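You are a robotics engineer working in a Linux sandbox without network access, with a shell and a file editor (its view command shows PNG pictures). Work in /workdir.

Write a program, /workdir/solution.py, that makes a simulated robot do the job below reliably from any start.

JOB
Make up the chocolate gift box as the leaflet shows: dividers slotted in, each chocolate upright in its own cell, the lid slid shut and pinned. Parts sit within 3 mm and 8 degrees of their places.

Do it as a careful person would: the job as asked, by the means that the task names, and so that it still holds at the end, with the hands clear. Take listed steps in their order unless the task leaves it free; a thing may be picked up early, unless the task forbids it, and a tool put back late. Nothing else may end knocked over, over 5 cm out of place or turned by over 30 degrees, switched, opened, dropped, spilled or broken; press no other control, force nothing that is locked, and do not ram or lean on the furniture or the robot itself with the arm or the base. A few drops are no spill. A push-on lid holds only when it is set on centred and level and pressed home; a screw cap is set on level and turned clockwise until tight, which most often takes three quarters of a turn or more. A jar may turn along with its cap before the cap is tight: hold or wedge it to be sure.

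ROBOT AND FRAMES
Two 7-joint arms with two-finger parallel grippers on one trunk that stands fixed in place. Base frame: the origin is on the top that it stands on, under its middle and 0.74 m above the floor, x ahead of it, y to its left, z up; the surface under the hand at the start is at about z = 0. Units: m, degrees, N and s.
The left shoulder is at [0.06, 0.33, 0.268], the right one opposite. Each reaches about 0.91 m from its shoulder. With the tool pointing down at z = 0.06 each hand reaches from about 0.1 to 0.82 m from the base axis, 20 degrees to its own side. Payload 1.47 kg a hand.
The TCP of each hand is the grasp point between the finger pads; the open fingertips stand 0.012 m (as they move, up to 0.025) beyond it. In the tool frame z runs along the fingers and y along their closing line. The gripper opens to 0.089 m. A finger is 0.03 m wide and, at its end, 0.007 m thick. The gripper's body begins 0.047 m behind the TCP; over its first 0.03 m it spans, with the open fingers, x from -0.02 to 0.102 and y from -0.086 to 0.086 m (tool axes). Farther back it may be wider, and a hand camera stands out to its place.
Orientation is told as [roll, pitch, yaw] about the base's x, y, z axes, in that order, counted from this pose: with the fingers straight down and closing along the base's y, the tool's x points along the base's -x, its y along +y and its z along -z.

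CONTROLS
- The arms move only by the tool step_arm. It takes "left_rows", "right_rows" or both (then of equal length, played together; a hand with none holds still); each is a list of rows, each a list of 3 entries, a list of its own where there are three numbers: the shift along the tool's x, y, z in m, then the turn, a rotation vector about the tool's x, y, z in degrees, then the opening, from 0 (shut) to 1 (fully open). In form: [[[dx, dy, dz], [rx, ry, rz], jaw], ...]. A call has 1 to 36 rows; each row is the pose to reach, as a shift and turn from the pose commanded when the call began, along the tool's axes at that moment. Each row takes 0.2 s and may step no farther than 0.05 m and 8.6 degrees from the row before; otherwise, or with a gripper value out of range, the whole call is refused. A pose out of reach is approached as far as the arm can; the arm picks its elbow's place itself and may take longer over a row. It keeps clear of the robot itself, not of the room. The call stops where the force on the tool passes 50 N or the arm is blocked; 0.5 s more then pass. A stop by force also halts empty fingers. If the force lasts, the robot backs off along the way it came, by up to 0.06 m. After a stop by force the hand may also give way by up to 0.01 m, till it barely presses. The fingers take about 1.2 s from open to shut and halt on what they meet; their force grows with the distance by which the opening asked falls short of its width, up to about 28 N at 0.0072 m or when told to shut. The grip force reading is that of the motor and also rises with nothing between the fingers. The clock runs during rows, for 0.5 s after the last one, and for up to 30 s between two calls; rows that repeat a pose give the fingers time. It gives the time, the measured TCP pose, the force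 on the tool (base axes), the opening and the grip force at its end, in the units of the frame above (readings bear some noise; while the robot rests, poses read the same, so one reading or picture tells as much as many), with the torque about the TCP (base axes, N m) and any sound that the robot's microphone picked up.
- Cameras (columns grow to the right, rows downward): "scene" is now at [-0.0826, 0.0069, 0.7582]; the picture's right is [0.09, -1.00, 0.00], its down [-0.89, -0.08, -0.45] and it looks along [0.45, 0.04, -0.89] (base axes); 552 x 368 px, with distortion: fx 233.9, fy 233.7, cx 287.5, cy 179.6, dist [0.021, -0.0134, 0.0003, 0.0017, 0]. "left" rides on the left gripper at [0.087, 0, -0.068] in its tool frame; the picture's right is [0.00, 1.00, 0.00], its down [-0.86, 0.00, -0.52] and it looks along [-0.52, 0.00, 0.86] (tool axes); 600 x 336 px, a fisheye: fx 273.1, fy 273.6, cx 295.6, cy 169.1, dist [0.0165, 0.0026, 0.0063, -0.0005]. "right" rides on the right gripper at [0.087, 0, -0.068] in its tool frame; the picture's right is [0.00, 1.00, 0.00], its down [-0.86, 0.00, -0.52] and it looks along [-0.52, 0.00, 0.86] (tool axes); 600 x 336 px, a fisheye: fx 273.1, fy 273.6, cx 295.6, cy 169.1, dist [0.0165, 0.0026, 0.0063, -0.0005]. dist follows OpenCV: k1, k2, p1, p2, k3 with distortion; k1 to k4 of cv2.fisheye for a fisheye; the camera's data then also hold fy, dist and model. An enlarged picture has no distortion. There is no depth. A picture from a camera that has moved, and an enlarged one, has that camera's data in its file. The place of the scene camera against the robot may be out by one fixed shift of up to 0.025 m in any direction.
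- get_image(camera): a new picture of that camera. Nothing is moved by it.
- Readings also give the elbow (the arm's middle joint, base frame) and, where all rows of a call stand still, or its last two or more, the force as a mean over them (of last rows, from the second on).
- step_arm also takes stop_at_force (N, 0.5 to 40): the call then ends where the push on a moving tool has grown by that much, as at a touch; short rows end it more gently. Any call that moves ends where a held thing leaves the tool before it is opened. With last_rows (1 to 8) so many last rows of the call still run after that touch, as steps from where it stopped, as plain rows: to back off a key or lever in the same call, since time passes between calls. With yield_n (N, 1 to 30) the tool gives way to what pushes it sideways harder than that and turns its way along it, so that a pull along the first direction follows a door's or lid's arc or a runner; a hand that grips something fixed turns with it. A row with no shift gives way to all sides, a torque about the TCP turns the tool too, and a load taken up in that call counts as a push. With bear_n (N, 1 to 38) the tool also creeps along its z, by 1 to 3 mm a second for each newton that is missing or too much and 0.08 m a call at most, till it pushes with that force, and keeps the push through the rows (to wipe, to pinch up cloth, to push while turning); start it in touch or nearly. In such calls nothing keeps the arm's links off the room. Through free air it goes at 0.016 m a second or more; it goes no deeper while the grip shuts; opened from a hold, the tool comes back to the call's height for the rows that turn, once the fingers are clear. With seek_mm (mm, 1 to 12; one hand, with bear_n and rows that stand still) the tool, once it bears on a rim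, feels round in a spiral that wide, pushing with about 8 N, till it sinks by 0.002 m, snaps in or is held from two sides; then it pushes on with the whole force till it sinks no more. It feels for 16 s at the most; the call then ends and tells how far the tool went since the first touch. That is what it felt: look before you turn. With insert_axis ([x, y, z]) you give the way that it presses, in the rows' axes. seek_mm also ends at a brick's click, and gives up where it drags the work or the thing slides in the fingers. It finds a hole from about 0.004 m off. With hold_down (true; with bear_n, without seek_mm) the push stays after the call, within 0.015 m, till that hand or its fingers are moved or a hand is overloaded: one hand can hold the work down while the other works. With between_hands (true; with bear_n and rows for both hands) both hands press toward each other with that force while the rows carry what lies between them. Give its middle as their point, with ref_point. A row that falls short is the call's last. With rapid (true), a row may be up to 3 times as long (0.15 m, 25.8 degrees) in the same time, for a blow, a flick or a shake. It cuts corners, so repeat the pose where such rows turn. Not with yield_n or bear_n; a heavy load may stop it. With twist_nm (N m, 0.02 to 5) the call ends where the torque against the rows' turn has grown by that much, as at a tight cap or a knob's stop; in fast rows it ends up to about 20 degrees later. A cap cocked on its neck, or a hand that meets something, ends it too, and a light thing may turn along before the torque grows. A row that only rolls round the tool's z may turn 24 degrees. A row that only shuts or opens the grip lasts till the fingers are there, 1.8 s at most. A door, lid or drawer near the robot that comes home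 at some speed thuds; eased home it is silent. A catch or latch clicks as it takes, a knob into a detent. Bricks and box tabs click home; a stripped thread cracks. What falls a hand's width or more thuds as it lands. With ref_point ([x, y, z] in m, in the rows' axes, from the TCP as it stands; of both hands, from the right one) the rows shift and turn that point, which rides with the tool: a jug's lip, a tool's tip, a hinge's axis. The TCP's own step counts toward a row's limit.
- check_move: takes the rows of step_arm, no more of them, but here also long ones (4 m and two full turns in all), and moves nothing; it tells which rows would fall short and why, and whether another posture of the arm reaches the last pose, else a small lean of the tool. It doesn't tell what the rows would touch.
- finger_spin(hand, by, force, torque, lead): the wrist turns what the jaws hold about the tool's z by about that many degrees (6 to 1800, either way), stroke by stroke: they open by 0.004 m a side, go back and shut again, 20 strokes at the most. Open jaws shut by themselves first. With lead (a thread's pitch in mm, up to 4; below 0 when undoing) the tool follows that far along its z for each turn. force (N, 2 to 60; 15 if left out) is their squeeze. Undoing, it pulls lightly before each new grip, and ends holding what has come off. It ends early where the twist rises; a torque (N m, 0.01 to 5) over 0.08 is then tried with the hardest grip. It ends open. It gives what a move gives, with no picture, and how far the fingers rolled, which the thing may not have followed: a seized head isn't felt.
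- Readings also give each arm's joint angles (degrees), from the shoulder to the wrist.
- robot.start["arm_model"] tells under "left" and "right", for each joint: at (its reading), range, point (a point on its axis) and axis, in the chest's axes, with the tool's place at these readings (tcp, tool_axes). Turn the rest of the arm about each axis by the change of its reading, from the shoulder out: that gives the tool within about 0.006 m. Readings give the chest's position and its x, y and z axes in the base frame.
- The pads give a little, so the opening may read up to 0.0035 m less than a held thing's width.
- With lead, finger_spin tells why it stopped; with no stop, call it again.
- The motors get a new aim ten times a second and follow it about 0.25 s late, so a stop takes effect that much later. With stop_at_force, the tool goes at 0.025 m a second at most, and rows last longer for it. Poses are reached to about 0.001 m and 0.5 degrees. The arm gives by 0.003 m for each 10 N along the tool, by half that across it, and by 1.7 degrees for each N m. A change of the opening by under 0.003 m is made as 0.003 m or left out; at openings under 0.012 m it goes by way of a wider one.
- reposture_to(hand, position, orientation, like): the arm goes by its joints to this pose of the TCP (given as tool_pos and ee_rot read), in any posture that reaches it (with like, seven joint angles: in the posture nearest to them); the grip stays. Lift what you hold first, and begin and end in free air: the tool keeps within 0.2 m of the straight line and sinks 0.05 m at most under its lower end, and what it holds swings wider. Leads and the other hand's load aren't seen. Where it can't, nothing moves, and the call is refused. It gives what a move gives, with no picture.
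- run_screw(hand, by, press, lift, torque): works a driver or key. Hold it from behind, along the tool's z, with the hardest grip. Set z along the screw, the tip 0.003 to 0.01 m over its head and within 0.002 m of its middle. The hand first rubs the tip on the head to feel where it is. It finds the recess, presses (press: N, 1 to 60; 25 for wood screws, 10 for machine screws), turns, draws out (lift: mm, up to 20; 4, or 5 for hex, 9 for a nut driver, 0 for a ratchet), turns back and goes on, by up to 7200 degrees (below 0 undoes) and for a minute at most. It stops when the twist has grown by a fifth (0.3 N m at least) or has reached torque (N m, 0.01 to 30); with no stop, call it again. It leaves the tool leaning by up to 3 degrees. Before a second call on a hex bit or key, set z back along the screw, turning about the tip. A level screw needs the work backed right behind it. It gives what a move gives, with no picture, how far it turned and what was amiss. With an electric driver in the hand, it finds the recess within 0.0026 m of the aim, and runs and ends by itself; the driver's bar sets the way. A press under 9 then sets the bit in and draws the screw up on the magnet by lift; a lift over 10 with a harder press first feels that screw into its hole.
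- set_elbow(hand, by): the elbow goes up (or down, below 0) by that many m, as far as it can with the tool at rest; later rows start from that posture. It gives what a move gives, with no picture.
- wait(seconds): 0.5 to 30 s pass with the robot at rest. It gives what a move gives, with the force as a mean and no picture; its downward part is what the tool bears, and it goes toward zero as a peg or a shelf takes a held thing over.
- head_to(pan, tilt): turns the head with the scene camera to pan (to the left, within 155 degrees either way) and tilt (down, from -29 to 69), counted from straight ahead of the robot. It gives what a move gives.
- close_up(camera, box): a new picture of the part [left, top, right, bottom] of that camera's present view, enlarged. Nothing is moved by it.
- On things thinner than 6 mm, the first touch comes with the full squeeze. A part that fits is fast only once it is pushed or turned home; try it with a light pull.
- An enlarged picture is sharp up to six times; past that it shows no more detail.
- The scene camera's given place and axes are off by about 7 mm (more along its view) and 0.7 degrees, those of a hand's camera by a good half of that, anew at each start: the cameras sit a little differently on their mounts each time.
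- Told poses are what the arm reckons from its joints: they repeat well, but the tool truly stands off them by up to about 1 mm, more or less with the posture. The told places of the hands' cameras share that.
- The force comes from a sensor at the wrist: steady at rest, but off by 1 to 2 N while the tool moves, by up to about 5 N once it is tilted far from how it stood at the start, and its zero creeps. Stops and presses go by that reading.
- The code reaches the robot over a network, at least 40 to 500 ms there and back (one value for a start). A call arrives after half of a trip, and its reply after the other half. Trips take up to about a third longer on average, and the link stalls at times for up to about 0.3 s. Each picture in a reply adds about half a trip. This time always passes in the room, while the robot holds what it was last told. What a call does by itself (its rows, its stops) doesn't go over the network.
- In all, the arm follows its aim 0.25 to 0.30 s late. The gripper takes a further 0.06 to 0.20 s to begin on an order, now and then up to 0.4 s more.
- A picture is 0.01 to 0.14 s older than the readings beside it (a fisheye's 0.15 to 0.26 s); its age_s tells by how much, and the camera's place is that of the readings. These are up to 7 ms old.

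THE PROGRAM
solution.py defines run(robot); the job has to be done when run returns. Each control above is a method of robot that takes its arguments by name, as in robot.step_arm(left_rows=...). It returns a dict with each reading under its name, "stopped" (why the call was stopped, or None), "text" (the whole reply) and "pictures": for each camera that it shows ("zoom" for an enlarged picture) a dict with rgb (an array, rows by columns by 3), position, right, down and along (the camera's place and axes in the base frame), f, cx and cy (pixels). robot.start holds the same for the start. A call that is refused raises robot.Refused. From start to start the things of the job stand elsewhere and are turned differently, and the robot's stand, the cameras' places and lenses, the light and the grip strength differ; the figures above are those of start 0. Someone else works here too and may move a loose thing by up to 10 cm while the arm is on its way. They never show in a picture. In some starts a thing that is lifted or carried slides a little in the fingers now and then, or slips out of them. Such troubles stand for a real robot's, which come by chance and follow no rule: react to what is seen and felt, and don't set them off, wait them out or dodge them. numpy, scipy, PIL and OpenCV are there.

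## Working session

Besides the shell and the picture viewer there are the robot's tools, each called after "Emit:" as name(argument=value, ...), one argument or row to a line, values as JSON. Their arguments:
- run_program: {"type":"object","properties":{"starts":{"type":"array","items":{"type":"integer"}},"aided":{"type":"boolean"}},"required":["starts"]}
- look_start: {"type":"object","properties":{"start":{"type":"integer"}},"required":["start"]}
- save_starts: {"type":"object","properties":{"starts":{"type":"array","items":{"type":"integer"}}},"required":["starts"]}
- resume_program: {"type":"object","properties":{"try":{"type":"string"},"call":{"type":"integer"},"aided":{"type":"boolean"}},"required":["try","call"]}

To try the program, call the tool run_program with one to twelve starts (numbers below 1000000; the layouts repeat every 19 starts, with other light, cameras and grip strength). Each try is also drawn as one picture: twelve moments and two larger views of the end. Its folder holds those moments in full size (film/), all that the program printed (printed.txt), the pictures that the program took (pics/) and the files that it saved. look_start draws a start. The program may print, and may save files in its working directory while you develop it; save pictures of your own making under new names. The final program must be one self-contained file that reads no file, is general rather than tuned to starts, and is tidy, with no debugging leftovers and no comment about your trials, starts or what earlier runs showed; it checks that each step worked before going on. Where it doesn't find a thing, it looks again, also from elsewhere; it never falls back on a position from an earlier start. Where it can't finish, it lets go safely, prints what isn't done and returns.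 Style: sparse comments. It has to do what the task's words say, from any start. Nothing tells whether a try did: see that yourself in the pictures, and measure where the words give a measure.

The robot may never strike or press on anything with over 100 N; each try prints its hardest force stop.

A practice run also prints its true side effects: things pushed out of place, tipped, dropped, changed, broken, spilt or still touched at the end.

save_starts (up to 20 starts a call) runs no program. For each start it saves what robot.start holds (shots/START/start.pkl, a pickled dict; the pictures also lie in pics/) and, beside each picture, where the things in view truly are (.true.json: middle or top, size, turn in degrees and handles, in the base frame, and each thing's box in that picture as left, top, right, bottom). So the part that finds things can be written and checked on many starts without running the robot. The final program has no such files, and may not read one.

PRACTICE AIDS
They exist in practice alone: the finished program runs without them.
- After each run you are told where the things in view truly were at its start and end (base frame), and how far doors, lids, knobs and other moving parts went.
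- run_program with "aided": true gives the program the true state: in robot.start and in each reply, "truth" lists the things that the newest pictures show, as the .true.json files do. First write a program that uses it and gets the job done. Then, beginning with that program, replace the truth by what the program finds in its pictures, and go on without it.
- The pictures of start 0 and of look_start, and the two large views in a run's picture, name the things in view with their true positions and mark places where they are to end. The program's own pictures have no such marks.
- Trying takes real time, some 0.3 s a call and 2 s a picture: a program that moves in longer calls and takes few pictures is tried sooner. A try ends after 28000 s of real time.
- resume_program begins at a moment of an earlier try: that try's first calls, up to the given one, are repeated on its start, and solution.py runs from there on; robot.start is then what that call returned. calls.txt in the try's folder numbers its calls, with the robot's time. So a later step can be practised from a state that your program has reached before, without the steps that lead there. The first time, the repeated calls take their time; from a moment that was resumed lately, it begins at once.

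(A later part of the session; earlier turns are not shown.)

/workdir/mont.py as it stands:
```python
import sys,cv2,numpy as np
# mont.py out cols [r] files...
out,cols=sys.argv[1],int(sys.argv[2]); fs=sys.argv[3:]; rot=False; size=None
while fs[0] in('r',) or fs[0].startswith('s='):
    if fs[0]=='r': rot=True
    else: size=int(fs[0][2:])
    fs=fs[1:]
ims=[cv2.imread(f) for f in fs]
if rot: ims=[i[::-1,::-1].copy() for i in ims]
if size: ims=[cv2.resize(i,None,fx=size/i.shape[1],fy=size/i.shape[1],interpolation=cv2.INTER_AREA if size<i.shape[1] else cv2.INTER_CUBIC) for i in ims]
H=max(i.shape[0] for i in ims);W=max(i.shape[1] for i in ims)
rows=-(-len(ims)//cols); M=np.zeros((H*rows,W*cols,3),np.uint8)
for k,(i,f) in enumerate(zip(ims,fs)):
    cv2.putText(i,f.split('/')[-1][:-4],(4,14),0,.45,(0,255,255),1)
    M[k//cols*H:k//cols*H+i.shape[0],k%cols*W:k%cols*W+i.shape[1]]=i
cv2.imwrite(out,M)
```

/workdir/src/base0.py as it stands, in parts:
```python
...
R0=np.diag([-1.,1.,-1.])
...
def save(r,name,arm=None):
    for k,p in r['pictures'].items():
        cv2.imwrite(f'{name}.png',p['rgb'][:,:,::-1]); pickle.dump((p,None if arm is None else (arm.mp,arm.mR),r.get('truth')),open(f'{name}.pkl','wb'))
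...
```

View /workdir/tmp/a.png

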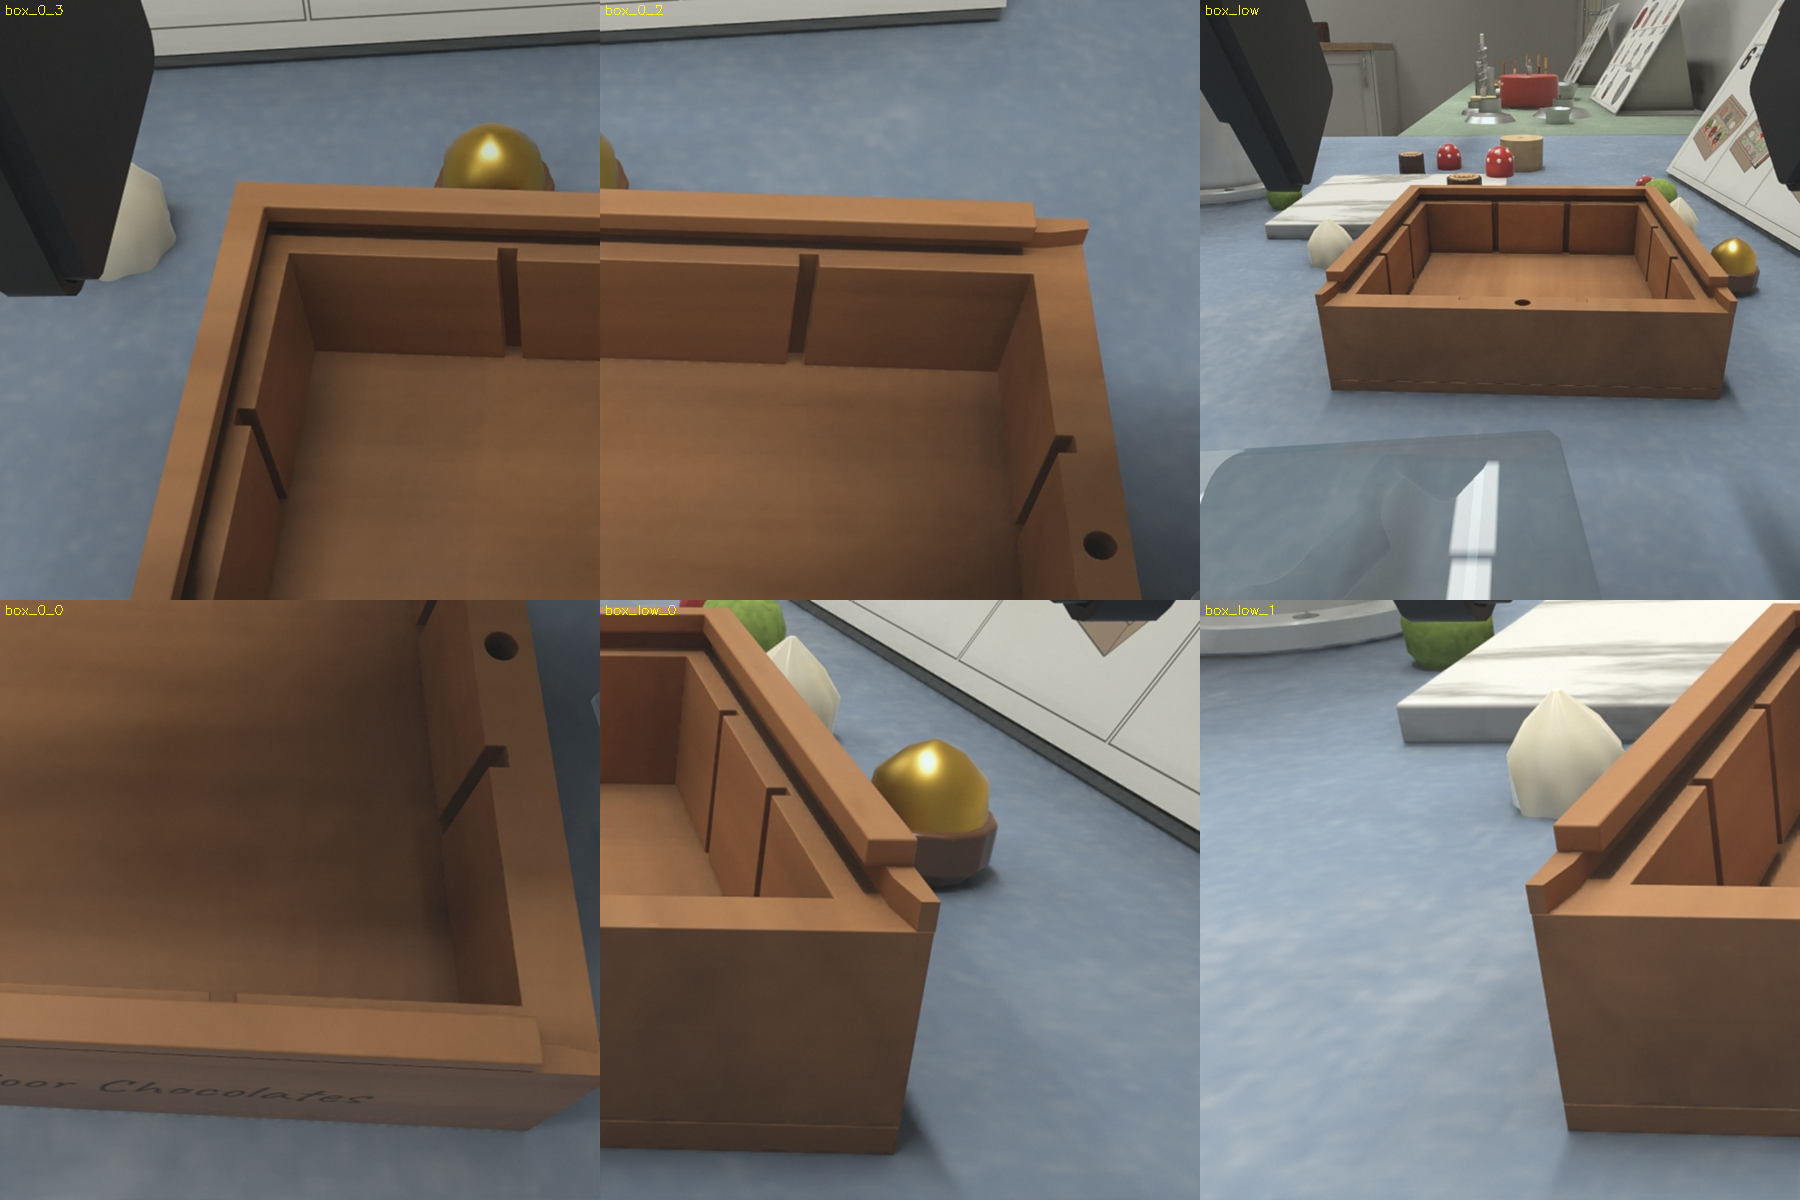

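View /workdir/tmp/b.png

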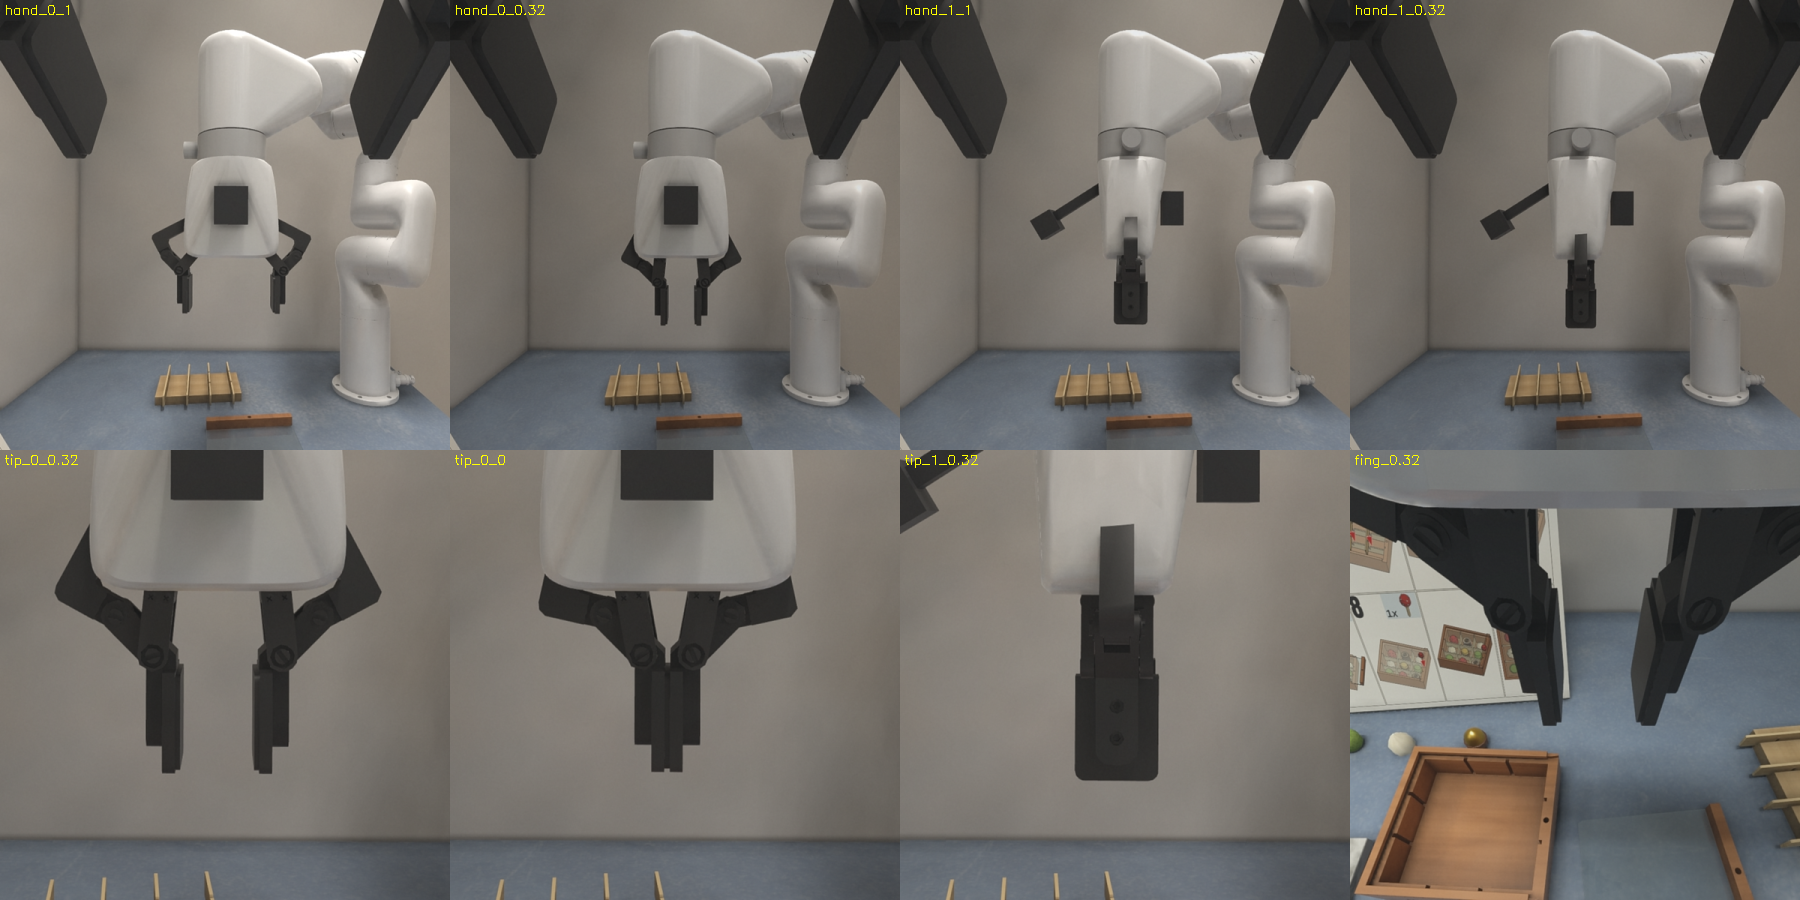

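```bash
cd /workdir && cat > dev.py <<'E'
import pickle,glob,numpy as np,cv2
from scipy.spatial.transform import Rotation as Rot
from scipy.optimize import least_squares
np.set_printoptions(precision=3,suppress=True,linewidth=160)
class V:
    def __init__(s,f):
        p,tool,_=pickle.load(open(f,'rb')); s.name=f.split('/')[-1][:-4]; s.p=p; s.rgb=p['rgb']; s.tool=tool
        s.R0=Rot.from_matrix(np.array([p['right'],p['down'],p['along']]).T).as_matrix(); s.t0=np.array(p['position']); s.f=p['f']; s.c=np.array([p['cx'],p['cy']])
        s.img=cv2.GaussianBlur(np.log(s.rgb.astype(np.float32)+12),(0,0),0.7); s.set(np.zeros(6))
    def set(s,k): s.R=s.R0@Rot.from_rotvec(k[3:6]).as_matrix(); s.t=s.t0+s.R0@k[:3]; s.fs=1+(k[6] if len(k)>6 else 0)
    def proj(s,P):
        q=(np.asarray(P)-s.t)@s.R; return q[...,:2]/q[...,2:]*s.f*s.fs+s.c
    def ray(s,u): 
        d=s.R@np.r_[(np.array(u)-s.c)/s.f/s.fs,1]; return d/np.linalg.norm(d)
    def plane(s,u,p0,n):
        d=s.ray(u); return s.t+d*np.dot(np.array(p0)-s.t,n)/np.dot(d,n)
def hidden(P,eye,boxes,eps=1.5e-4):
    d=(eye-P)[:,None]; d=np.where(abs(d)<1e-9,1e-9,d)
    a=(boxes[None,:,0]+eps-P[:,None])/d; b=(boxes[None,:,1]-eps-P[:,None])/d
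    t0=np.minimum(a,b).max(2); t1=np.maximum(a,b).min(2)
    return ((t1>np.maximum(t0,0))&(t0<1)).any(1)
def search(v,u,n,r):
    s=np.arange(-r-1,r+1.01,0.5); t=np.stack([-n[:,1],n[:,0]],1); pr=0
    for o in(-2,0,2):
        g=(u[:,None]+s[None,:,None]*n[:,None]+o*t[:,None]).astype(np.float32)
        pr=pr+cv2.remap(v.img,g[...,0],g[...,1],cv2.INTER_LINEAR,borderMode=cv2.BORDER_REPLICATE)/3
    g=np.linalg.norm(pr[:,2:]-pr[:,:-2],axis=2); s=s[1:-1]
    pk=(g[:,1:-1]>=g[:,2:])&(g[:,1:-1]>=g[:,:-2])
    sc=np.where(pk,np.minimum(g[:,1:-1],0.12)*np.exp(-0.5*(s[1:-1]/(0.7*r))**2),0)
    i=sc.argmax(1)+1; k=np.arange(len(u)); a,b,c=g[k,i-1],g[k,i],g[k,i+1]
    off=s[i]+0.5*np.clip(0.5*(a-c)/np.minimum(a-2*b+c,-1e-6),-1,1)
    return off,np.where(sc.max(1)>0,b,0)
def samples(E,counts=None,step=0.002):
    if counts is None: counts=[max(1,int(np.linalg.norm(np.subtract(b,a))/step)) for a,b in E]
    E=np.array(E,float); idx=np.repeat(np.arange(len(E)),counts); fr=np.concatenate([(np.arange(c)+1)/(c+1) for c in counts])
    D=E[idx,1]-E[idx,0]
    return E[idx,0]+D*fr[:,None],D/np.linalg.norm(D,axis=1)[:,None],counts,idx
def Rz(a): return Rot.from_euler('z',a).as_matrix()
def bx(x0,x1,y0,y1,z0,z1): return [[min(x0,x1),min(y0,y1),min(z0,z1)],[max(x0,x1),max(y0,y1),max(z0,z1)]]
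def fit(views,model,dims,free,pose,cal,radii,freecal=True,perview=True,verbose=True):
    groups=sorted({tuple(np.round(v.t0,2)) for v in views}); gi=[groups.index(tuple(np.round(v.t0,2))) for v in views]
    x=np.r_[pose,cal,[dims[k] for k in free],np.zeros(6*len(groups))]; nf=len(free)
    _,_,counts,idx=samples(model(dims)[0])
    def world(x):
        d=dict(dims); d.update(zip(free,x[11:11+nf])); E,B=model(d); P,T,_,_=samples(E,counts); R=Rz(x[3])
        for v,g in zip(views,gi): v.set(x[4:11]+np.r_[x[11+nf+6*g:17+nf+6*g],0])
        return P@R.T+x[:3],T@R.T,P,np.array(B),R
    x0=x.copy()
    for it,r in enumerate(radii):
        W,T,P,B,R=world(x); obs=[]
        for v in views:
            u=v.proj(W); t=v.proj(W+T*1e-4)-u; t/=np.linalg.norm(t,axis=1)[:,None]; n=np.stack([-t[:,1],t[:,0]],1)
            ok=~hidden(P,(v.t-x[:3])@R,B)&(u>4).all(1)&(u<595).all(1); i=np.where(ok)[0]
            off,st=search(v,u[i],n[i],max(2,r*v.f/0.24)); g=st>0.04; i=i[g]
            obs.append((i,n[i],(u[i]*n[i]).sum(1)+off[g]))
        tight=r>0.0012
        def res(x):
            W=world(x)[0]
            e=np.concatenate([((v.proj(W[i])*n).sum(1)-m)/v.f*0.24 for v,(i,n,m) in zip(views,obs)])
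            return e
        sig=np.r_[1,1,0.002,1,([0.005]*3+[0.01]*3+[1e-6 if tight else 0.005]) if freecal else [1e-7]*7,[2e-5 if tight else 0.001]*nf,([5e-4]*3+[0.002]*3 if perview and not tight else [1e-6]*6)*len(groups)]
        for k in range(3):
            e=res(x); J=np.array([(res(x+np.eye(len(x))[j]*1e-6)-e)/1e-6 for j in range(len(x))]).T if k==0 else J
            w=1/(1+(e/(r/3))**2)/(0.0006)**2
            x=x-np.linalg.solve(J.T@(J*w[:,None])+np.diag(1/sig**2),J.T@(w*e)+(x-x0)/sig**2)
        if verbose: print(r,len(e),'med',np.median(abs(e))*1e3,'pose',x[:3]*1e3,np.degrees(x[3]),'cal',x[4:7]*1e3,np.degrees(x[7:10]),x[10])
    print({k:round(float(a)*1e3,2) for k,a in zip(free,x[11:11+nf])}); 
    if verbose: print((x[11+nf:].reshape(-1,6)*[1e3,1e3,1e3,57.3,57.3,57.3]))
    W=world(x)[0]
    for v,(i,n,m) in zip(views,obs):
        im=v.rgb[:,:,::-1].copy()
        for p in v.proj(W[i]): cv2.circle(im,tuple(np.round(p*16).astype(int)),10,(0,255,0),-1,cv2.LINE_AA,4)
        cv2.imwrite(f'/workdir/tmp/fit_{v.name}.png',im)
    return x
E
cat > m1.py <<'E'
from dev import *
views=[V(f) for f in sorted(glob.glob('runs/004_start3/box_*.pkl'))]
def model(d):
    g=type('g',(),d); E=[];B=[]
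    for s in(1,-1):
        E+=[((-g.X,s*g.Y,g.H),(g.xe,s*g.Y,g.H)),((-g.xr,s*g.yr,g.H),(g.xe,s*g.yr,g.H)),((-g.xr,s*g.yr,g.hg),(g.xe,s*g.yr,g.hg)),((g.xe,s*g.yr,g.H),(g.xe,s*g.Y,g.H)),
            ((-g.X,s*g.Y,0),(g.X,s*g.Y,0)),((s*g.X,-g.Y,0),(s*g.X,g.Y,0)),((g.X,s*g.ym,g.hl),(g.X,s*g.ym,g.hg)),((g.X,s*g.ym,g.hg),(g.xe,s*g.yg,g.hg)),((g.X,s*g.ym,g.hl),(g.xe,s*g.yg,g.hl))]
        for a,b in((-g.xi,-g.sx-g.sw),(-g.sx+g.sw,g.sx-g.sw),(g.sx+g.sw,g.xi)):
            E+=[((a,s*g.yi,z),(b,s*g.yi,z)) for z in(g.hl,g.hf)]; B.append(bx(a,b,s*g.yi,s*g.Y,0,g.hl))
        for a,b in((-g.yi,-g.sy-g.sw),(-g.sy+g.sw,g.sy-g.sw),(g.sy+g.sw,g.yi)):
            E+=[((s*g.xi,a,z),(s*g.xi,b,z)) for z in(g.hl,g.hf)]; B.append(bx(s*g.xi,s*g.X,a,b,0,g.hl))
        for t in(1,-1):
            E+=[((s*g.X,t*g.Y,0),(s*g.X,t*g.Y,g.hl))]
            for w in(1,-1):
                E+=[((t*g.sx+w*g.sw,s*g.yi,g.hf),(t*g.sx+w*g.sw,s*g.yi,g.hl)),((s*g.xi,t*g.sy+w*g.sw,g.hf),(s*g.xi,t*g.sy+w*g.sw,g.hl))]
                E+=[((t*g.sx+w*g.sw,s*g.yi,g.hl),(t*g.sx+w*g.sw,s*g.yd,g.hl)),((s*g.xi,t*g.sy+w*g.sw,g.hl),(s*g.xd,t*g.sy+w*g.sw,g.hl))]
            E+=[((t*g.sx-g.sw,s*g.yd,g.hl),(t*g.sx+g.sw,s*g.yd,g.hl)),((s*g.xd,t*g.sy-g.sw,g.hl),(s*g.xd,t*g.sy+g.sw,g.hl))]
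        B+=[bx(-g.X,g.X,s*g.yd,s*g.Y,0,g.hl),bx(s*g.xd,s*g.X,-g.Y,g.Y,0,g.hl),bx(-g.X,g.xe,s*g.yr,s*g.Y,g.hg,g.H),bx(-g.X,g.xe,s*g.yg,s*g.Y,0,g.H)]
    E+=[((-g.X,-g.Y,g.H),(-g.X,g.Y,g.H)),((-g.xr,-g.yr,g.H),(-g.xr,g.yr,g.H)),((-g.xr,-g.yr,g.hg),(-g.xr,g.yr,g.hg)),((g.X,-g.Y,g.hl),(g.X,g.Y,g.hl))]
    a=np.linspace(0,2*np.pi,17); c=[(g.hx+g.hr*np.cos(t),g.hr*np.sin(t),g.hl) for t in a]; E+=list(zip(c[:-1],c[1:]))
    B+=[bx(-g.X,-g.xr,-g.Y,g.Y,g.hg,g.H),bx(-g.X,g.X,-g.Y,g.Y,0,g.hf),bx(-g.X,-.077,-g.Y,g.Y,0,g.H)]
    return E,B
dims=dict(X=.08,Y=.0755,H=.046,xe=.069,xr=.074,yr=.0695,hg=.042,hl=.038,hf=.004,xi=.069,yi=.0645,sx=.0235,sy=.022,sw=.002,xd=.0725,yd=.068,hx=.0745,hr=.003,ym=.0735,yg=.0715)
x=fit(views,model,dims,list(dims),[.348,.058,0,np.radians(-93)],np.zeros(7),[.006,.006,.004,.003,.002,.0015,.0012,.0012,.001,.001,.0007,.0005,.0005])
np.save('tmp/cal4.npy',x[4:11])
E
time python3 m1.py; cd tmp;  python3 ../mont.py a.png 3 r fit_box_0_2.png fit_box_3.png fit_box_low_0.png
```

```text
0.006 16975 med 1.201786691363728 pose [348.085  57.9    -1.968] -93.80693655987766 cal [-1.407 -0.634  1.404] [0.257 0.423 0.675] 1.7039653367748504e-08
0.006 17814 med 1.1904926026374947 pose [348.113  57.765  -2.35 ] -94.3390457379604 cal [-3.835 -0.831  1.626] [0.291 1.064 1.172] 1.9042747504388998e-08
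0.004 15978 med 0.9727236593404188 pose [348.136  57.673  -2.214] -94.10106754936983 cal [-6.578 -0.643  1.398] [0.334 1.7   1.12 ] 1.1495846776870596e-08
0.003 14785 med 0.8286270202987739 pose [348.19   57.536  -2.054] -93.86072249345166 cal [-7.689 -0.361  1.113] [0.39  1.944 0.965] 7.098787713521018e-09
0.002 12513 med 0.6335882156329429 pose [348.244  57.429  -2.063] -93.7381456059367 cal [-7.216 -0.253  1.003] [0.414 1.827 0.811] 3.8573983870862e-09
0.0015 11195 med 0.5225598220986846 pose [348.286  57.376  -2.083] -93.63465949493087 cal [-6.602  0.072  0.887] [0.485 1.688 0.67 ] 1.895916379084667e-09
0.0012 10211 med 0.3476176464813145 pose [348.46   57.355  -0.509] -94.00684326825164 cal [-3.662  0.321 -0.649] [0.426 1.02  0.899] 0.005700261293090299
0.0012 10457 med 0.2752953531789909 pose [348.511  57.333   0.522] -94.07490121297927 cal [-1.824  0.845 -1.113] [0.388 0.609 1.007] 0.00736960131577458
0.001 10166 med 0.19843221642535727 pose [348.436  57.42    1.037] -93.96678226119008 cal [-0.858  1.22  -0.997] [0.379 0.387 0.99 ] 0.007103041939059732
0.001 10321 med 0.17170169120670503 pose [348.359  57.601   1.243] -93.77055136705255 cal [-0.554  1.461 -0.417] [0.385 0.308 0.896] 0.004843309332540863
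0.0007 9837 med 0.12711141403087822 pose [348.242  57.811   1.321] -93.52669199928204 cal [-0.345  1.572 -0.074] [0.382 0.251 0.718] 0.0032960502690083217
0.0005 9489 med 0.09522126257748108 pose [348.151  58.024   1.153] -93.26354640620336 cal [-0.157  1.476  0.334] [0.375 0.213 0.512] 0.0018820661265728745
0.0005 9384 med 0.08844910557608103 pose [348.119  58.145   1.001] -93.00930785623197 cal [-0.216  1.371  0.689] [0.365 0.243 0.313] 0.0010306902438328373
{'X': 79.76, 'Y': 75.19, 'H': 45.75, 'xe': 69.76, 'xr': 73.1, 'yr': 68.37, 'hg': 41.62, 'hl': 36.83, 'hf': 5.25, 'xi': 68.93, 'yi': 64.37, 'sx': 23.19, 'sy': 22.05, 'sw': 4.66, 'xd': 73.41, 'yd': 69.0, 'hx': 74.19, 'hr': 3.68, 'ym': 73.08, 'yg': 72.2}
[[ 0.338 -0.111 -0.386  0.157  0.04   0.055]
 [ 0.017  0.799  0.956 -0.018 -0.01   0.006]
 [ 0.323  0.76  -0.806 -0.032  0.184 -0.062]
 [-0.375 -0.178 -0.476 -0.086 -0.046  0.028]
 [-0.304 -1.046 -1.006  0.07  -0.101 -0.019]
 [ 0.103  0.178  1.642 -0.024  0.049  0.013]
 [ 0.233  0.37   0.756 -0.037  0.061  0.01 ]
 [-0.338 -0.758 -0.671 -0.015 -0.168 -0.018]]
real	0m11.684s
user	0m12.536s
sys	0m0.501s
```

View /workdir/tmp/a.png

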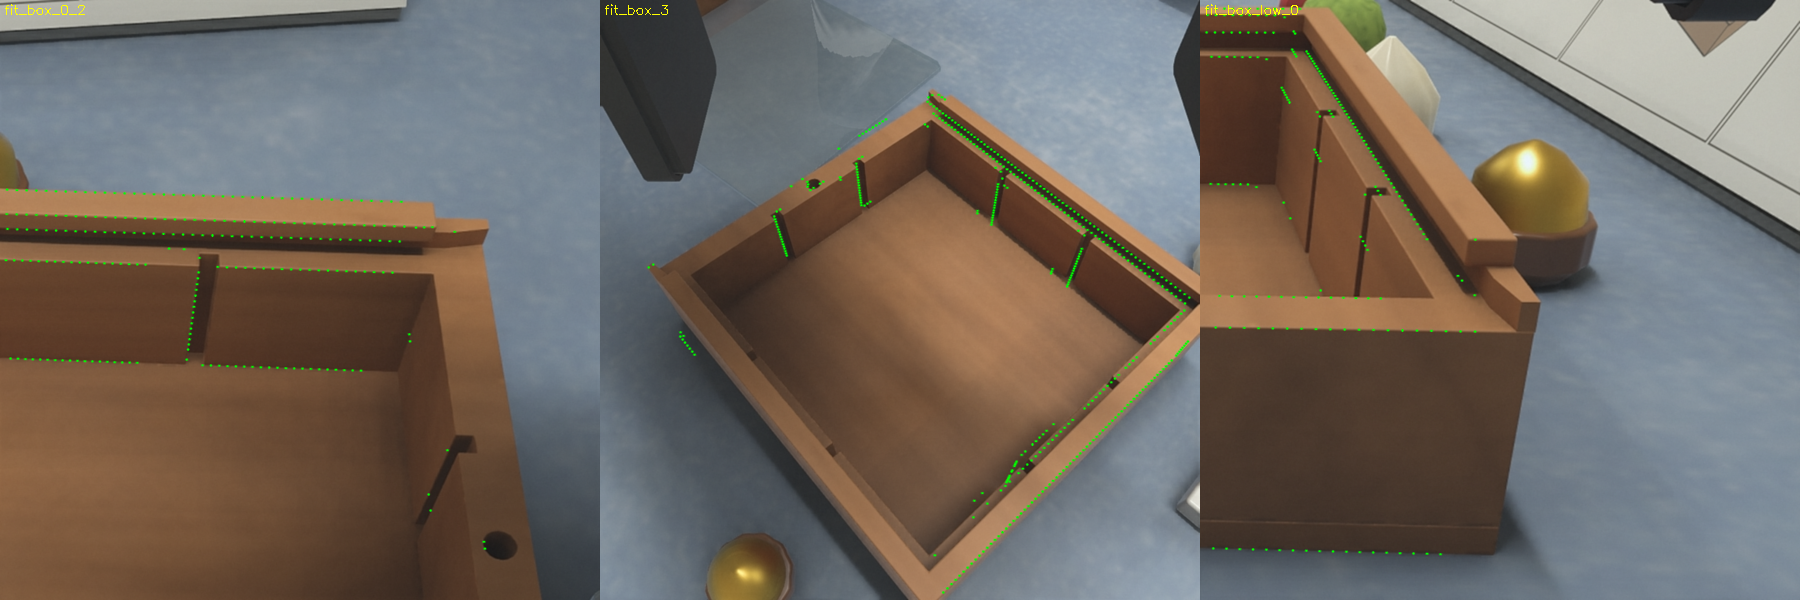

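```bash
cd /workdir && cat >> dev.py <<'E'
def siftcal(views):
    S=cv2.SIFT_create(contrastThreshold=0.004); K=[S.detectAndCompute(cv2.cvtColor(v.rgb,cv2.COLOR_RGB2GRAY),None) for v in views]; M=[]
    def pl(v,u):
        d=np.c_[(u-v.c)/v.f,np.ones(len(u))]@v.R.T; return v.t+d*(-v.t[2]/d[:,2:])
    for a in range(len(views)):
        for b in range(a):
            m=[p for p,q in cv2.BFMatcher().knnMatch(K[a][1],K[b][1],k=2) if p.distance<.75*q.distance]
            if not m: continue
            ua=np.array([K[a][0][p.queryIdx].pt for p in m]); ub=np.array([K[b][0][p.trainIdx].pt for p in m])
            c=views[a].rgb[ua[:,1].astype(int),ua[:,0].astype(int)].astype(int)
            ok=(np.linalg.norm(pl(views[a],ua)-pl(views[b],ub),axis=1)<.03)&(c[:,2]>c[:,0]+8)
            M.append((a,b,ua[ok],ub[ok]))
    def res(k):
        for v in views: v.set(k)
        return np.concatenate([(pl(views[a],ua)-pl(views[b],ub))[:,:2].ravel() for a,b,ua,ub in M])
    r=least_squares(res,np.zeros(6),loss='soft_l1',f_scale=5e-4,x_scale=1e-3)
    print('sift',len(r.fun)//2,np.median(abs(r.fun))*1e3,r.x[:3]*1e3,np.degrees(r.x[3:])); return np.r_[r.x,0]
E
sed -i 's/^x=fit.*/cal=siftcal([V(f) for f in sorted(glob.glob("runs\/004_start3\/box_?.pkl")+glob.glob("runs\/004_start3\/lid_?.pkl")+glob.glob("runs\/004_start3\/bar_?.pkl")+glob.glob("runs\/004_start3\/rack_?.pkl"))])\nx=fit(views,model,dims,list(dims),[.348,.058,0,np.radians(-93)],cal,[.002,.0015,.0012,.0012,.001,.001,.0007,.0007,.0005,.0005,.0005])/' m1.py;  time python3 m1.py; cd tmp;  python3 ../mont.py a.png 3 r fit_box_0_2.png fit_box_3.png fit_box_low_0.png
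```

```text
sift 1424 0.3153242468048323 [5.505 0.691 0.87 ] [ 0.411  0.345 -0.033]
0.002 18237 med 0.2921557352253499 pose [348.158  57.373  -0.578] -92.83836363237899 cal [5.894 0.631 0.295] [0.406 0.266 0.097] 5.176155529561595e-09
0.0015 18576 med 0.20682010943199944 pose [348.188  57.277  -1.406] -92.76915116967847 cal [5.933 0.361 0.504] [0.421 0.265 0.11 ] 6.8369023727151156e-09
0.0012 18549 med 0.06671117636597532 pose [347.804  57.56   -0.042] -92.64179931693403 cal [ 5.694  0.827 -0.931] [ 0.401  0.326 -0.002] 0.0012053990605304672
0.0012 18533 med 0.060053353328244796 pose [347.847  57.567  -0.045] -92.63607582399618 cal [ 5.682  0.853 -0.932] [ 0.408  0.329 -0.006] 0.0010089586599361065
0.001 18508 med 0.058879849726260466 pose [347.857  57.564  -0.052] -92.64412387375346 cal [ 5.709  0.847 -0.917] [ 0.408  0.323 -0.001] 0.0009596292234257172
0.001 18496 med 0.05848677788172414 pose [347.857  57.564  -0.052] -92.64601189616528 cal [ 5.716  0.845 -0.923] [0.407 0.321 0.001] 0.0009689752220268338
0.0007 18462 med 0.055847223673654155 pose [347.867  57.56   -0.032] -92.64989850751809 cal [ 5.728  0.842 -0.958] [0.404 0.318 0.004] 0.0010710974288370438
0.0007 18462 med 0.05574805940313906 pose [347.868  57.56   -0.03 ] -92.6517169445274 cal [ 5.736  0.845 -0.964] [0.404 0.317 0.005] 0.001064601887064245
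0.0005 18446 med 0.05444667443049836 pose [347.881  57.553  -0.027] -92.66526169835386 cal [ 5.768  0.835 -0.975] [0.402 0.309 0.016] 0.001110551534481
0.0005 18437 med 0.05441455440779312 pose [347.884  57.552  -0.028] -92.66688710615175 cal [ 5.773  0.834 -0.972] [0.402 0.308 0.017] 0.0011123407058214205
0.0005 18442 med 0.05433606879965677 pose [347.886  57.553  -0.027] -92.66673865231024 cal [ 5.772  0.833 -0.976] [0.402 0.308 0.017] 0.0011235785305739317
{'X': 80.36, 'Y': 75.84, 'H': 45.97, 'xe': 68.29, 'xr': 73.51, 'yr': 68.96, 'hg': 41.81, 'hl': 37.0, 'hf': 5.19, 'xi': 69.4, 'yi': 64.87, 'sx': 23.61, 'sy': 22.09, 'sw': 2.03, 'xd': 72.85, 'yd': 68.36, 'hx': 74.62, 'hr': 2.93, 'ym': 73.31, 'yg': 71.27}
[[-0.022 -0.042  0.058  0.106  0.075  0.063]
 [ 0.067  0.129 -0.036  0.09  -0.02   0.006]
 [ 0.206 -0.009 -0.028 -0.095  0.019  0.038]
 [ 0.02  -0.058 -0.03  -0.061  0.066  0.033]
 [-0.151  0.154 -0.043  0.103 -0.044 -0.012]
 [ 0.115 -0.008 -0.092 -0.021 -0.064 -0.07 ]
 [-0.079  0.018  0.189 -0.082  0.03  -0.026]
 [-0.153 -0.182 -0.035 -0.041 -0.064 -0.03 ]]
real	0m24.463s
user	0m37.628s
sys	0m0.962s
```

View /workdir/tmp/a.png

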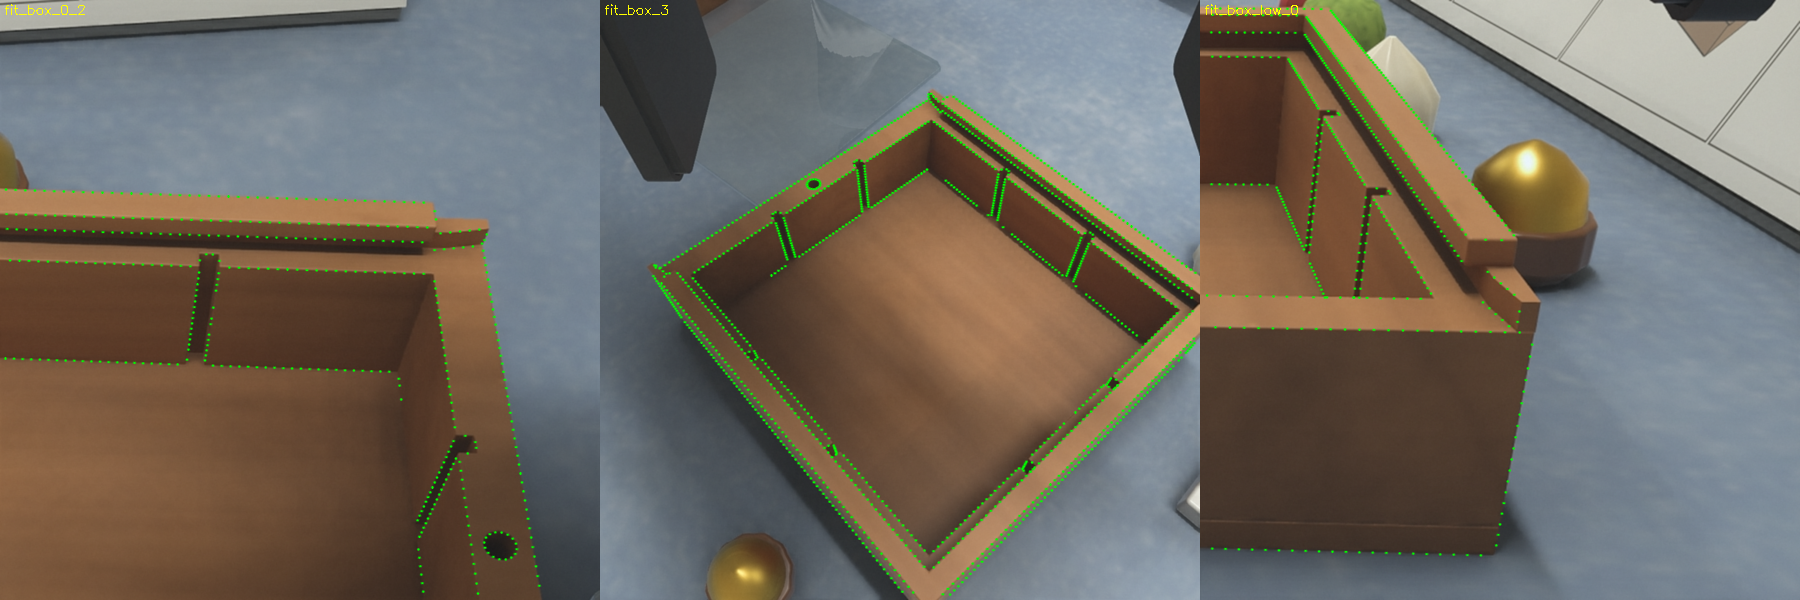

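```bash
cd /workdir; sed -i 's/x=fit(views,model,dims,list(dims),/x=fit(views,model,dims,list(dims)[2:],/' m1.py; sed -i 's/hl=.038,hf=.004/hl=.037,hf=.005/; s/xe=.069,xr=.074,yr=.0695/xe=.068,xr=.0732,yr=.0687/' m1.py; python3 m1.py | tail -10 | head -2; cd runs/004_start3;  python3 ../../mont.py ../../tmp/a.png 3 r rack_0_0.png rack_1.png rack_2.png bar_0.png bar_1.png lid_2.png
```

```text
0.0005 18262 med 0.0541633163393708 pose [347.885  57.546  -0.143] -92.66577692381152 cal [5.739 0.701 0.293] [0.402 0.31  0.017] 0.0011782255120102575
{'H': 45.77, 'xe': 67.97, 'xr': 73.18, 'yr': 68.65, 'hg': 41.62, 'hl': 36.84, 'hf': 5.17, 'xi': 69.09, 'yi': 64.58, 'sx': 23.5, 'sy': 22.0, 'sw': 2.02, 'xd': 72.53, 'yd': 68.05, 'hx': 74.29, 'hr': 2.92, 'ym': 72.96, 'yg': 71.03}
```

View /workdir/tmp/a.png

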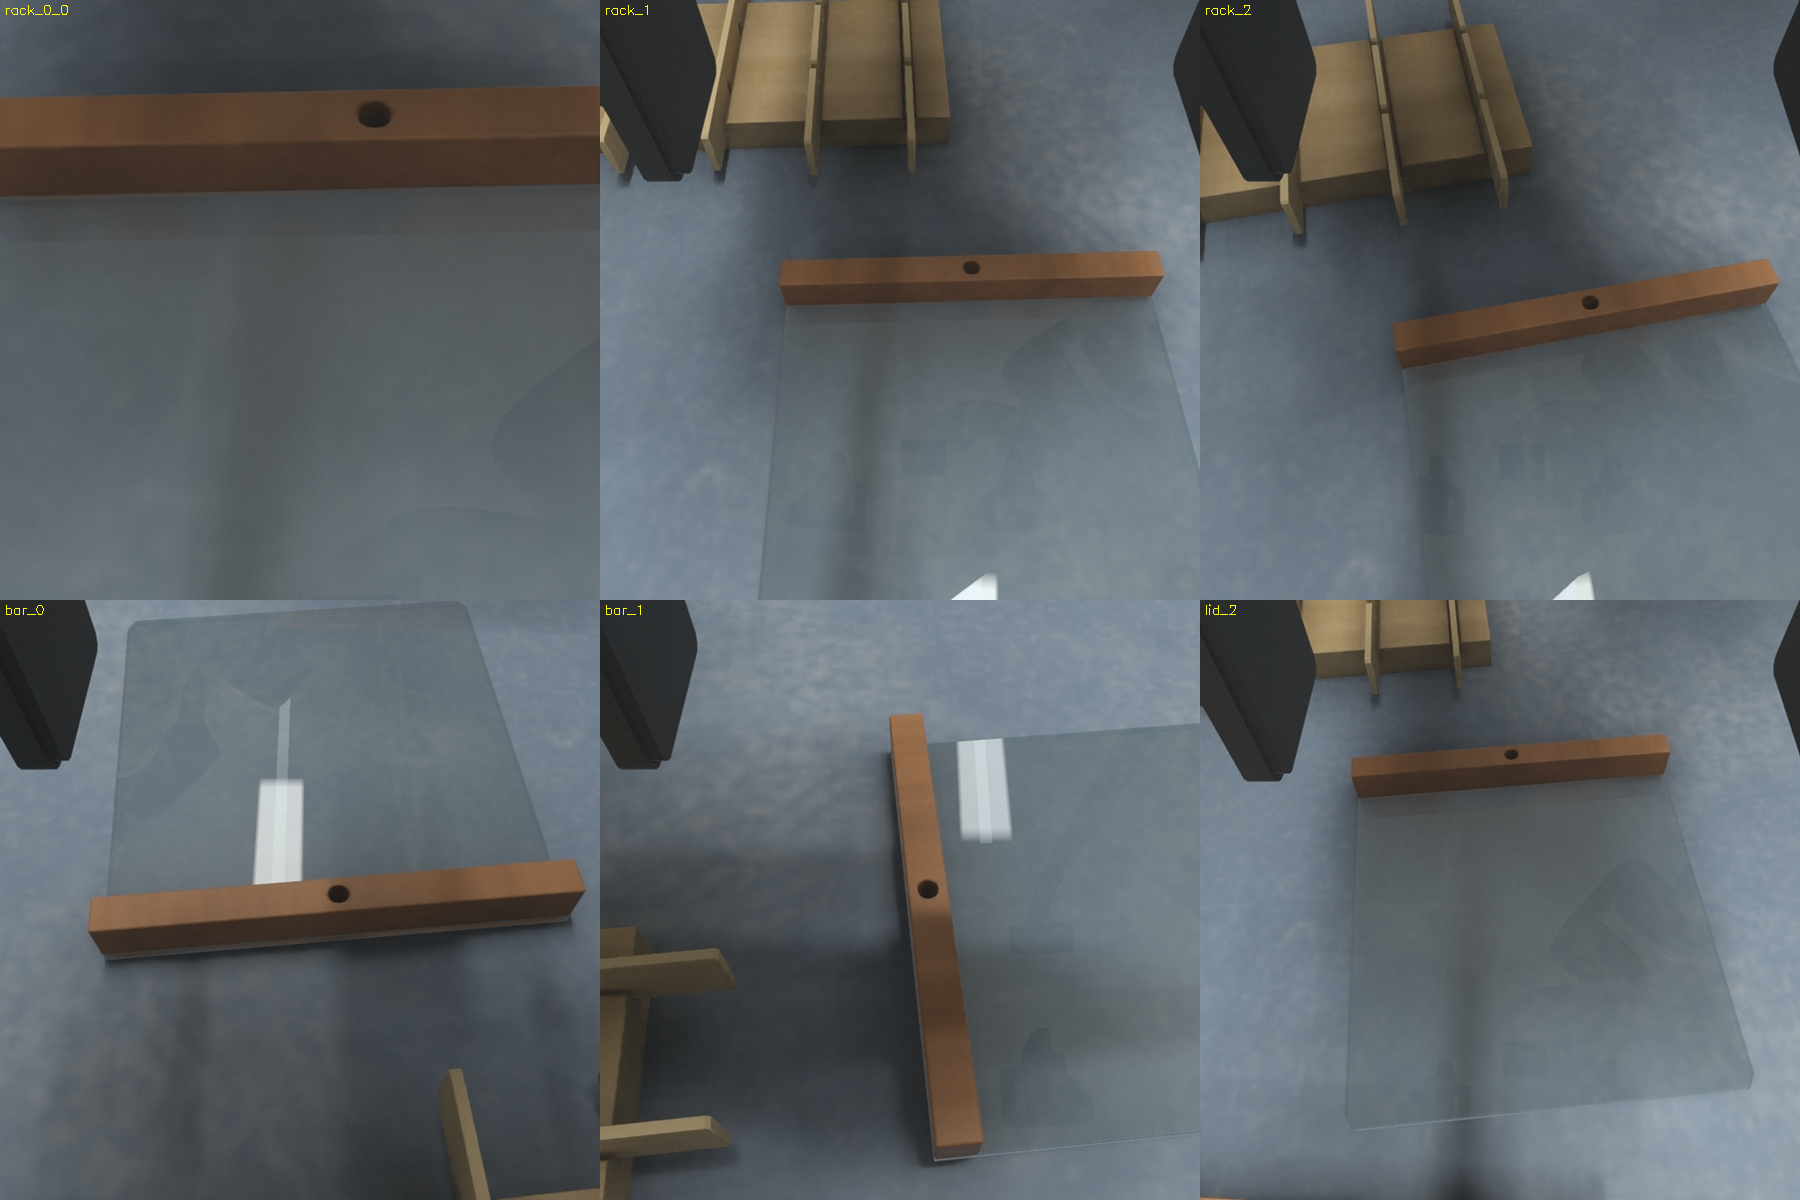

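```bash
cd /workdir; grep -n "go" runs/004_start3/printed.txt | sed -n 8,48p | cut -c1-190 | awk 'NR%2==0 || NR>30'
```

```text
9:right go [ 0.33 -0.06  0.25] -> [ 0.3302 -0.0598  0.25  ] [0.0, 0.0, 0.0] [ 0.   0.  -0.1] 0.0888 None [34.5, -17.9, 9.5, 131.3, 3.2, 66.4, -137.8] [] 1.17
11:right go [0.3109 0.058  0.1674] -> [0.3107 0.058  0.1678] [0.0, 0.0, 0.0] [-0.2  0.1 -0.1] 0.0888 None [39.2, 2.7, 18.1, 124.4, -1.0, 53.1, -122.1] [] 0.41
13:right go [0.3218 0.0842 0.1674] -> [0.3215 0.0844 0.1677] [-0.2, 0.0, -44.9] [-0.2 -0.1  0. ] 0.0888 None [41.4, 8.1, 16.9, 117.9, -2.8, 54.6, -75.4] [] 0.41
15:right go [0.348  0.0951 0.1674] -> [0.3476 0.0947 0.1673] [0.1, -0.1, -89.9] [ 0.1 -0.1 -0.2] 0.0888 None [43.7, 12.0, 13.1, 112.8, -3.4, 55.6, -31.7] [] 0.6
17:right go [0.3742 0.0842 0.1674] -> [0.374  0.0841 0.1676] [0.0, -0.2, -134.7] [-0.2  0.1 -0.3] 0.0888 None [45.2, 13.1, 8.2, 111.0, -2.2, 56.2, 9.1] [] 0.59
19:right go [0.3851 0.058  0.1674] -> [0.3851 0.058  0.1674] [-0.1, -0.1, -179.7] [0.1 0.2 0. ] 0.0888 None [46.5, 10.5, 3.6, 114.4, -0.6, 55.1, 50.2] [] 0.42
21:right go [0.3742 0.0318 0.1674] -> [0.3741 0.0318 0.1672] [-0.2, -0.1, 135.1] [-0.2  0.3 -0.2] 0.0888 None [48.1, 5.5, 0.9, 120.9, 0.0, 53.3, 93.9] [] 0.4
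23:right go [0.348  0.0209 0.1674] -> [0.3481 0.0209 0.1676] [0.0, -0.2, 90.2] [-0.2 -0.1 -0.1] 0.0888 None [49.4, 1.0, 1.1, 126.3, 0.1, 52.6, 140.2] [] 0.39
25:right go [ 0.348  -0.0926  0.1151] -> [ 0.3479 -0.0928  0.115 ] [0.3, -34.8, 90.0] [-0.1 -0.1 -0.2] 0.0888 None [64.9, -16.7, -36.1, 158.2, 50.7, 27.1, 74.2] [] 0.77
27:right go [ 0.348 -0.1    0.2  ] -> [ 0.3478 -0.1012  0.1997] [-0.1, -0.1, 90.1] [ 0.   0.1 -0.1] 0.0888 None [43.2, -17.9, -4.4, 140.0, -1.6, 57.8, 129.8] [] 0.83
29:right go [ 0.293  -0.1681  0.1474] -> [ 0.2923 -0.1684  0.1468] [0.1, -0.1, 90.2] [0. 0. 0.] 0.0888 None [42.1, -32.1, -7.6, 160.0, -4.9, 51.9, 128.5] [] 0.77
31:right go [ 0.3    -0.2164  0.1132] -> [ 0.2999 -0.2167  0.1131] [0.1, -0.1, 90.2] [0.  0.1 0. ] 0.0888 None [36.3, -32.3, -12.5, 166.1, -9.0, 45.9, 121.8] [] 0.45
33:right go [ 0.3301 -0.131   0.1474] -> [ 0.3298 -0.1315  0.1477] [0.1, 0.0, 179.9] [ 0.   0.  -0.1] 0.0888 None [61.6, -21.7, -25.0, 150.7, -11.9, 49.8, 45.9] [] 0.68
35:right go [ 0.3164 -0.2     0.1132] -> [ 0.316  -0.2001  0.1134] [0.1, 0.0, 179.9] [0.1 0.1 0.1] 0.0888 None [54.8, -29.4, -30.1, 161.7, -20.1, 46.1, 42.2] [] 0.42
37:right go [ 0.293  -0.0939  0.1474] -> [ 0.2929 -0.0944  0.1478] [0.1, 0.0, -90.2] [ 0.  -0.2  0. ] 0.0888 None [84.2, -26.1, -38.5, 151.0, -20.6, 51.8, -28.1] [] 0.65
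38:right go [ 0.3    -0.1836  0.1132] -> [ 0.2945 -0.1297  0.132 ] [0.0, -0.4, -89.7] [-0.1 -0.1 -0.1] 0.0888 stopped in row 3 (right hand): the arm was blocked (forearm on something outside
39:right go [ 0.2945 -0.1297  0.132 ] -> [ 0.2944 -0.1296  0.1321] [0.0, -0.4, -89.8] [-0.1  0.  -0.2] 0.0888 None [75.4, -28.4, -35.6, 156.1, -21.6, 50.0, -32.7] [] 0.43
40:right go [ 0.3602 -0.3073  0.1574] -> [ 0.2983 -0.1392  0.133 ] [0.1, -0.7, -85.9] [-0.1  0.  -0.1] 0.0888 stopped in row 3 (right hand): the arm was blocked (forearm on something outside
41:right go [ 0.2983 -0.1392  0.133 ] -> [ 0.2981 -0.1392  0.1329] [0.0, -0.7, -85.9] [-0.2  0.   0. ] 0.0888 None [69.9, -28.2, -31.7, 156.6, -19.6, 49.9, -39.7] [] 0.51
42:right go [ 0.395  -0.2829  0.1574] -> [ 0.3126 -0.16    0.1357] [-0.1, -0.8, -86.1] [-0.2  0.6 -0.4] 0.0888 stopped in row 3 (right hand): the arm was blocked (forearm on something outsid
43:right go [ 0.3126 -0.16    0.1357] -> [ 0.3128 -0.16    0.1359] [0.0, -0.8, -86.2] [ 0.   0.  -0.1] 0.0888 None [67.3, -29.3, -33.7, 156.3, -21.2, 51.2, -42.8] [] 0.65
44:right go [ 0.4321 -0.32    0.1574] -> [ 0.3249 -0.1773  0.1374] [-0.1, -1.0, -96.1] [ 0.  -0.1  0. ] 0.0888 stopped in row 3 (right hand): the arm was blocked (forearm on something outsid
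45:right go [ 0.3249 -0.1773  0.1374] -> [ 0.3247 -0.1772  0.1373] [-0.1, -1.0, -96.1] [ 0.  -0.2 -0.1] 0.0888 None [63.6, -28.9, -33.6, 155.7, -20.9, 51.7, -37.1] [] 0.45
46:right go [ 0.395  -0.3571  0.1574] -> [ 0.3956 -0.3568  0.1575] [0.0, 0.0, 89.8] [-0.1  0.1  0.1] 0.0888 None [15.7, -21.8, -19.9, 149.6, -9.3, 51.4, 93.1] [] 2.29
47:right go [ 0.395  -0.3571  0.1574] -> [ 0.3954 -0.3566  0.1574] [0.0, 0.0, 89.9] [0. 0. 0.] 0.0888 None [15.7, -21.9, -19.9, 149.7, -9.4, 51.4, 93.1] [] 0.63
48:right go [ 0.33 -0.02  0.25] -> [ 0.3293 -0.0198  0.2503] [0.0, 0.1, 89.9] [-0.1 -0.1  0. ] 0.0888 None [35.7, -12.2, 12.4, 125.9, 2.7, 66.2, 136.8] [] 1.19
```

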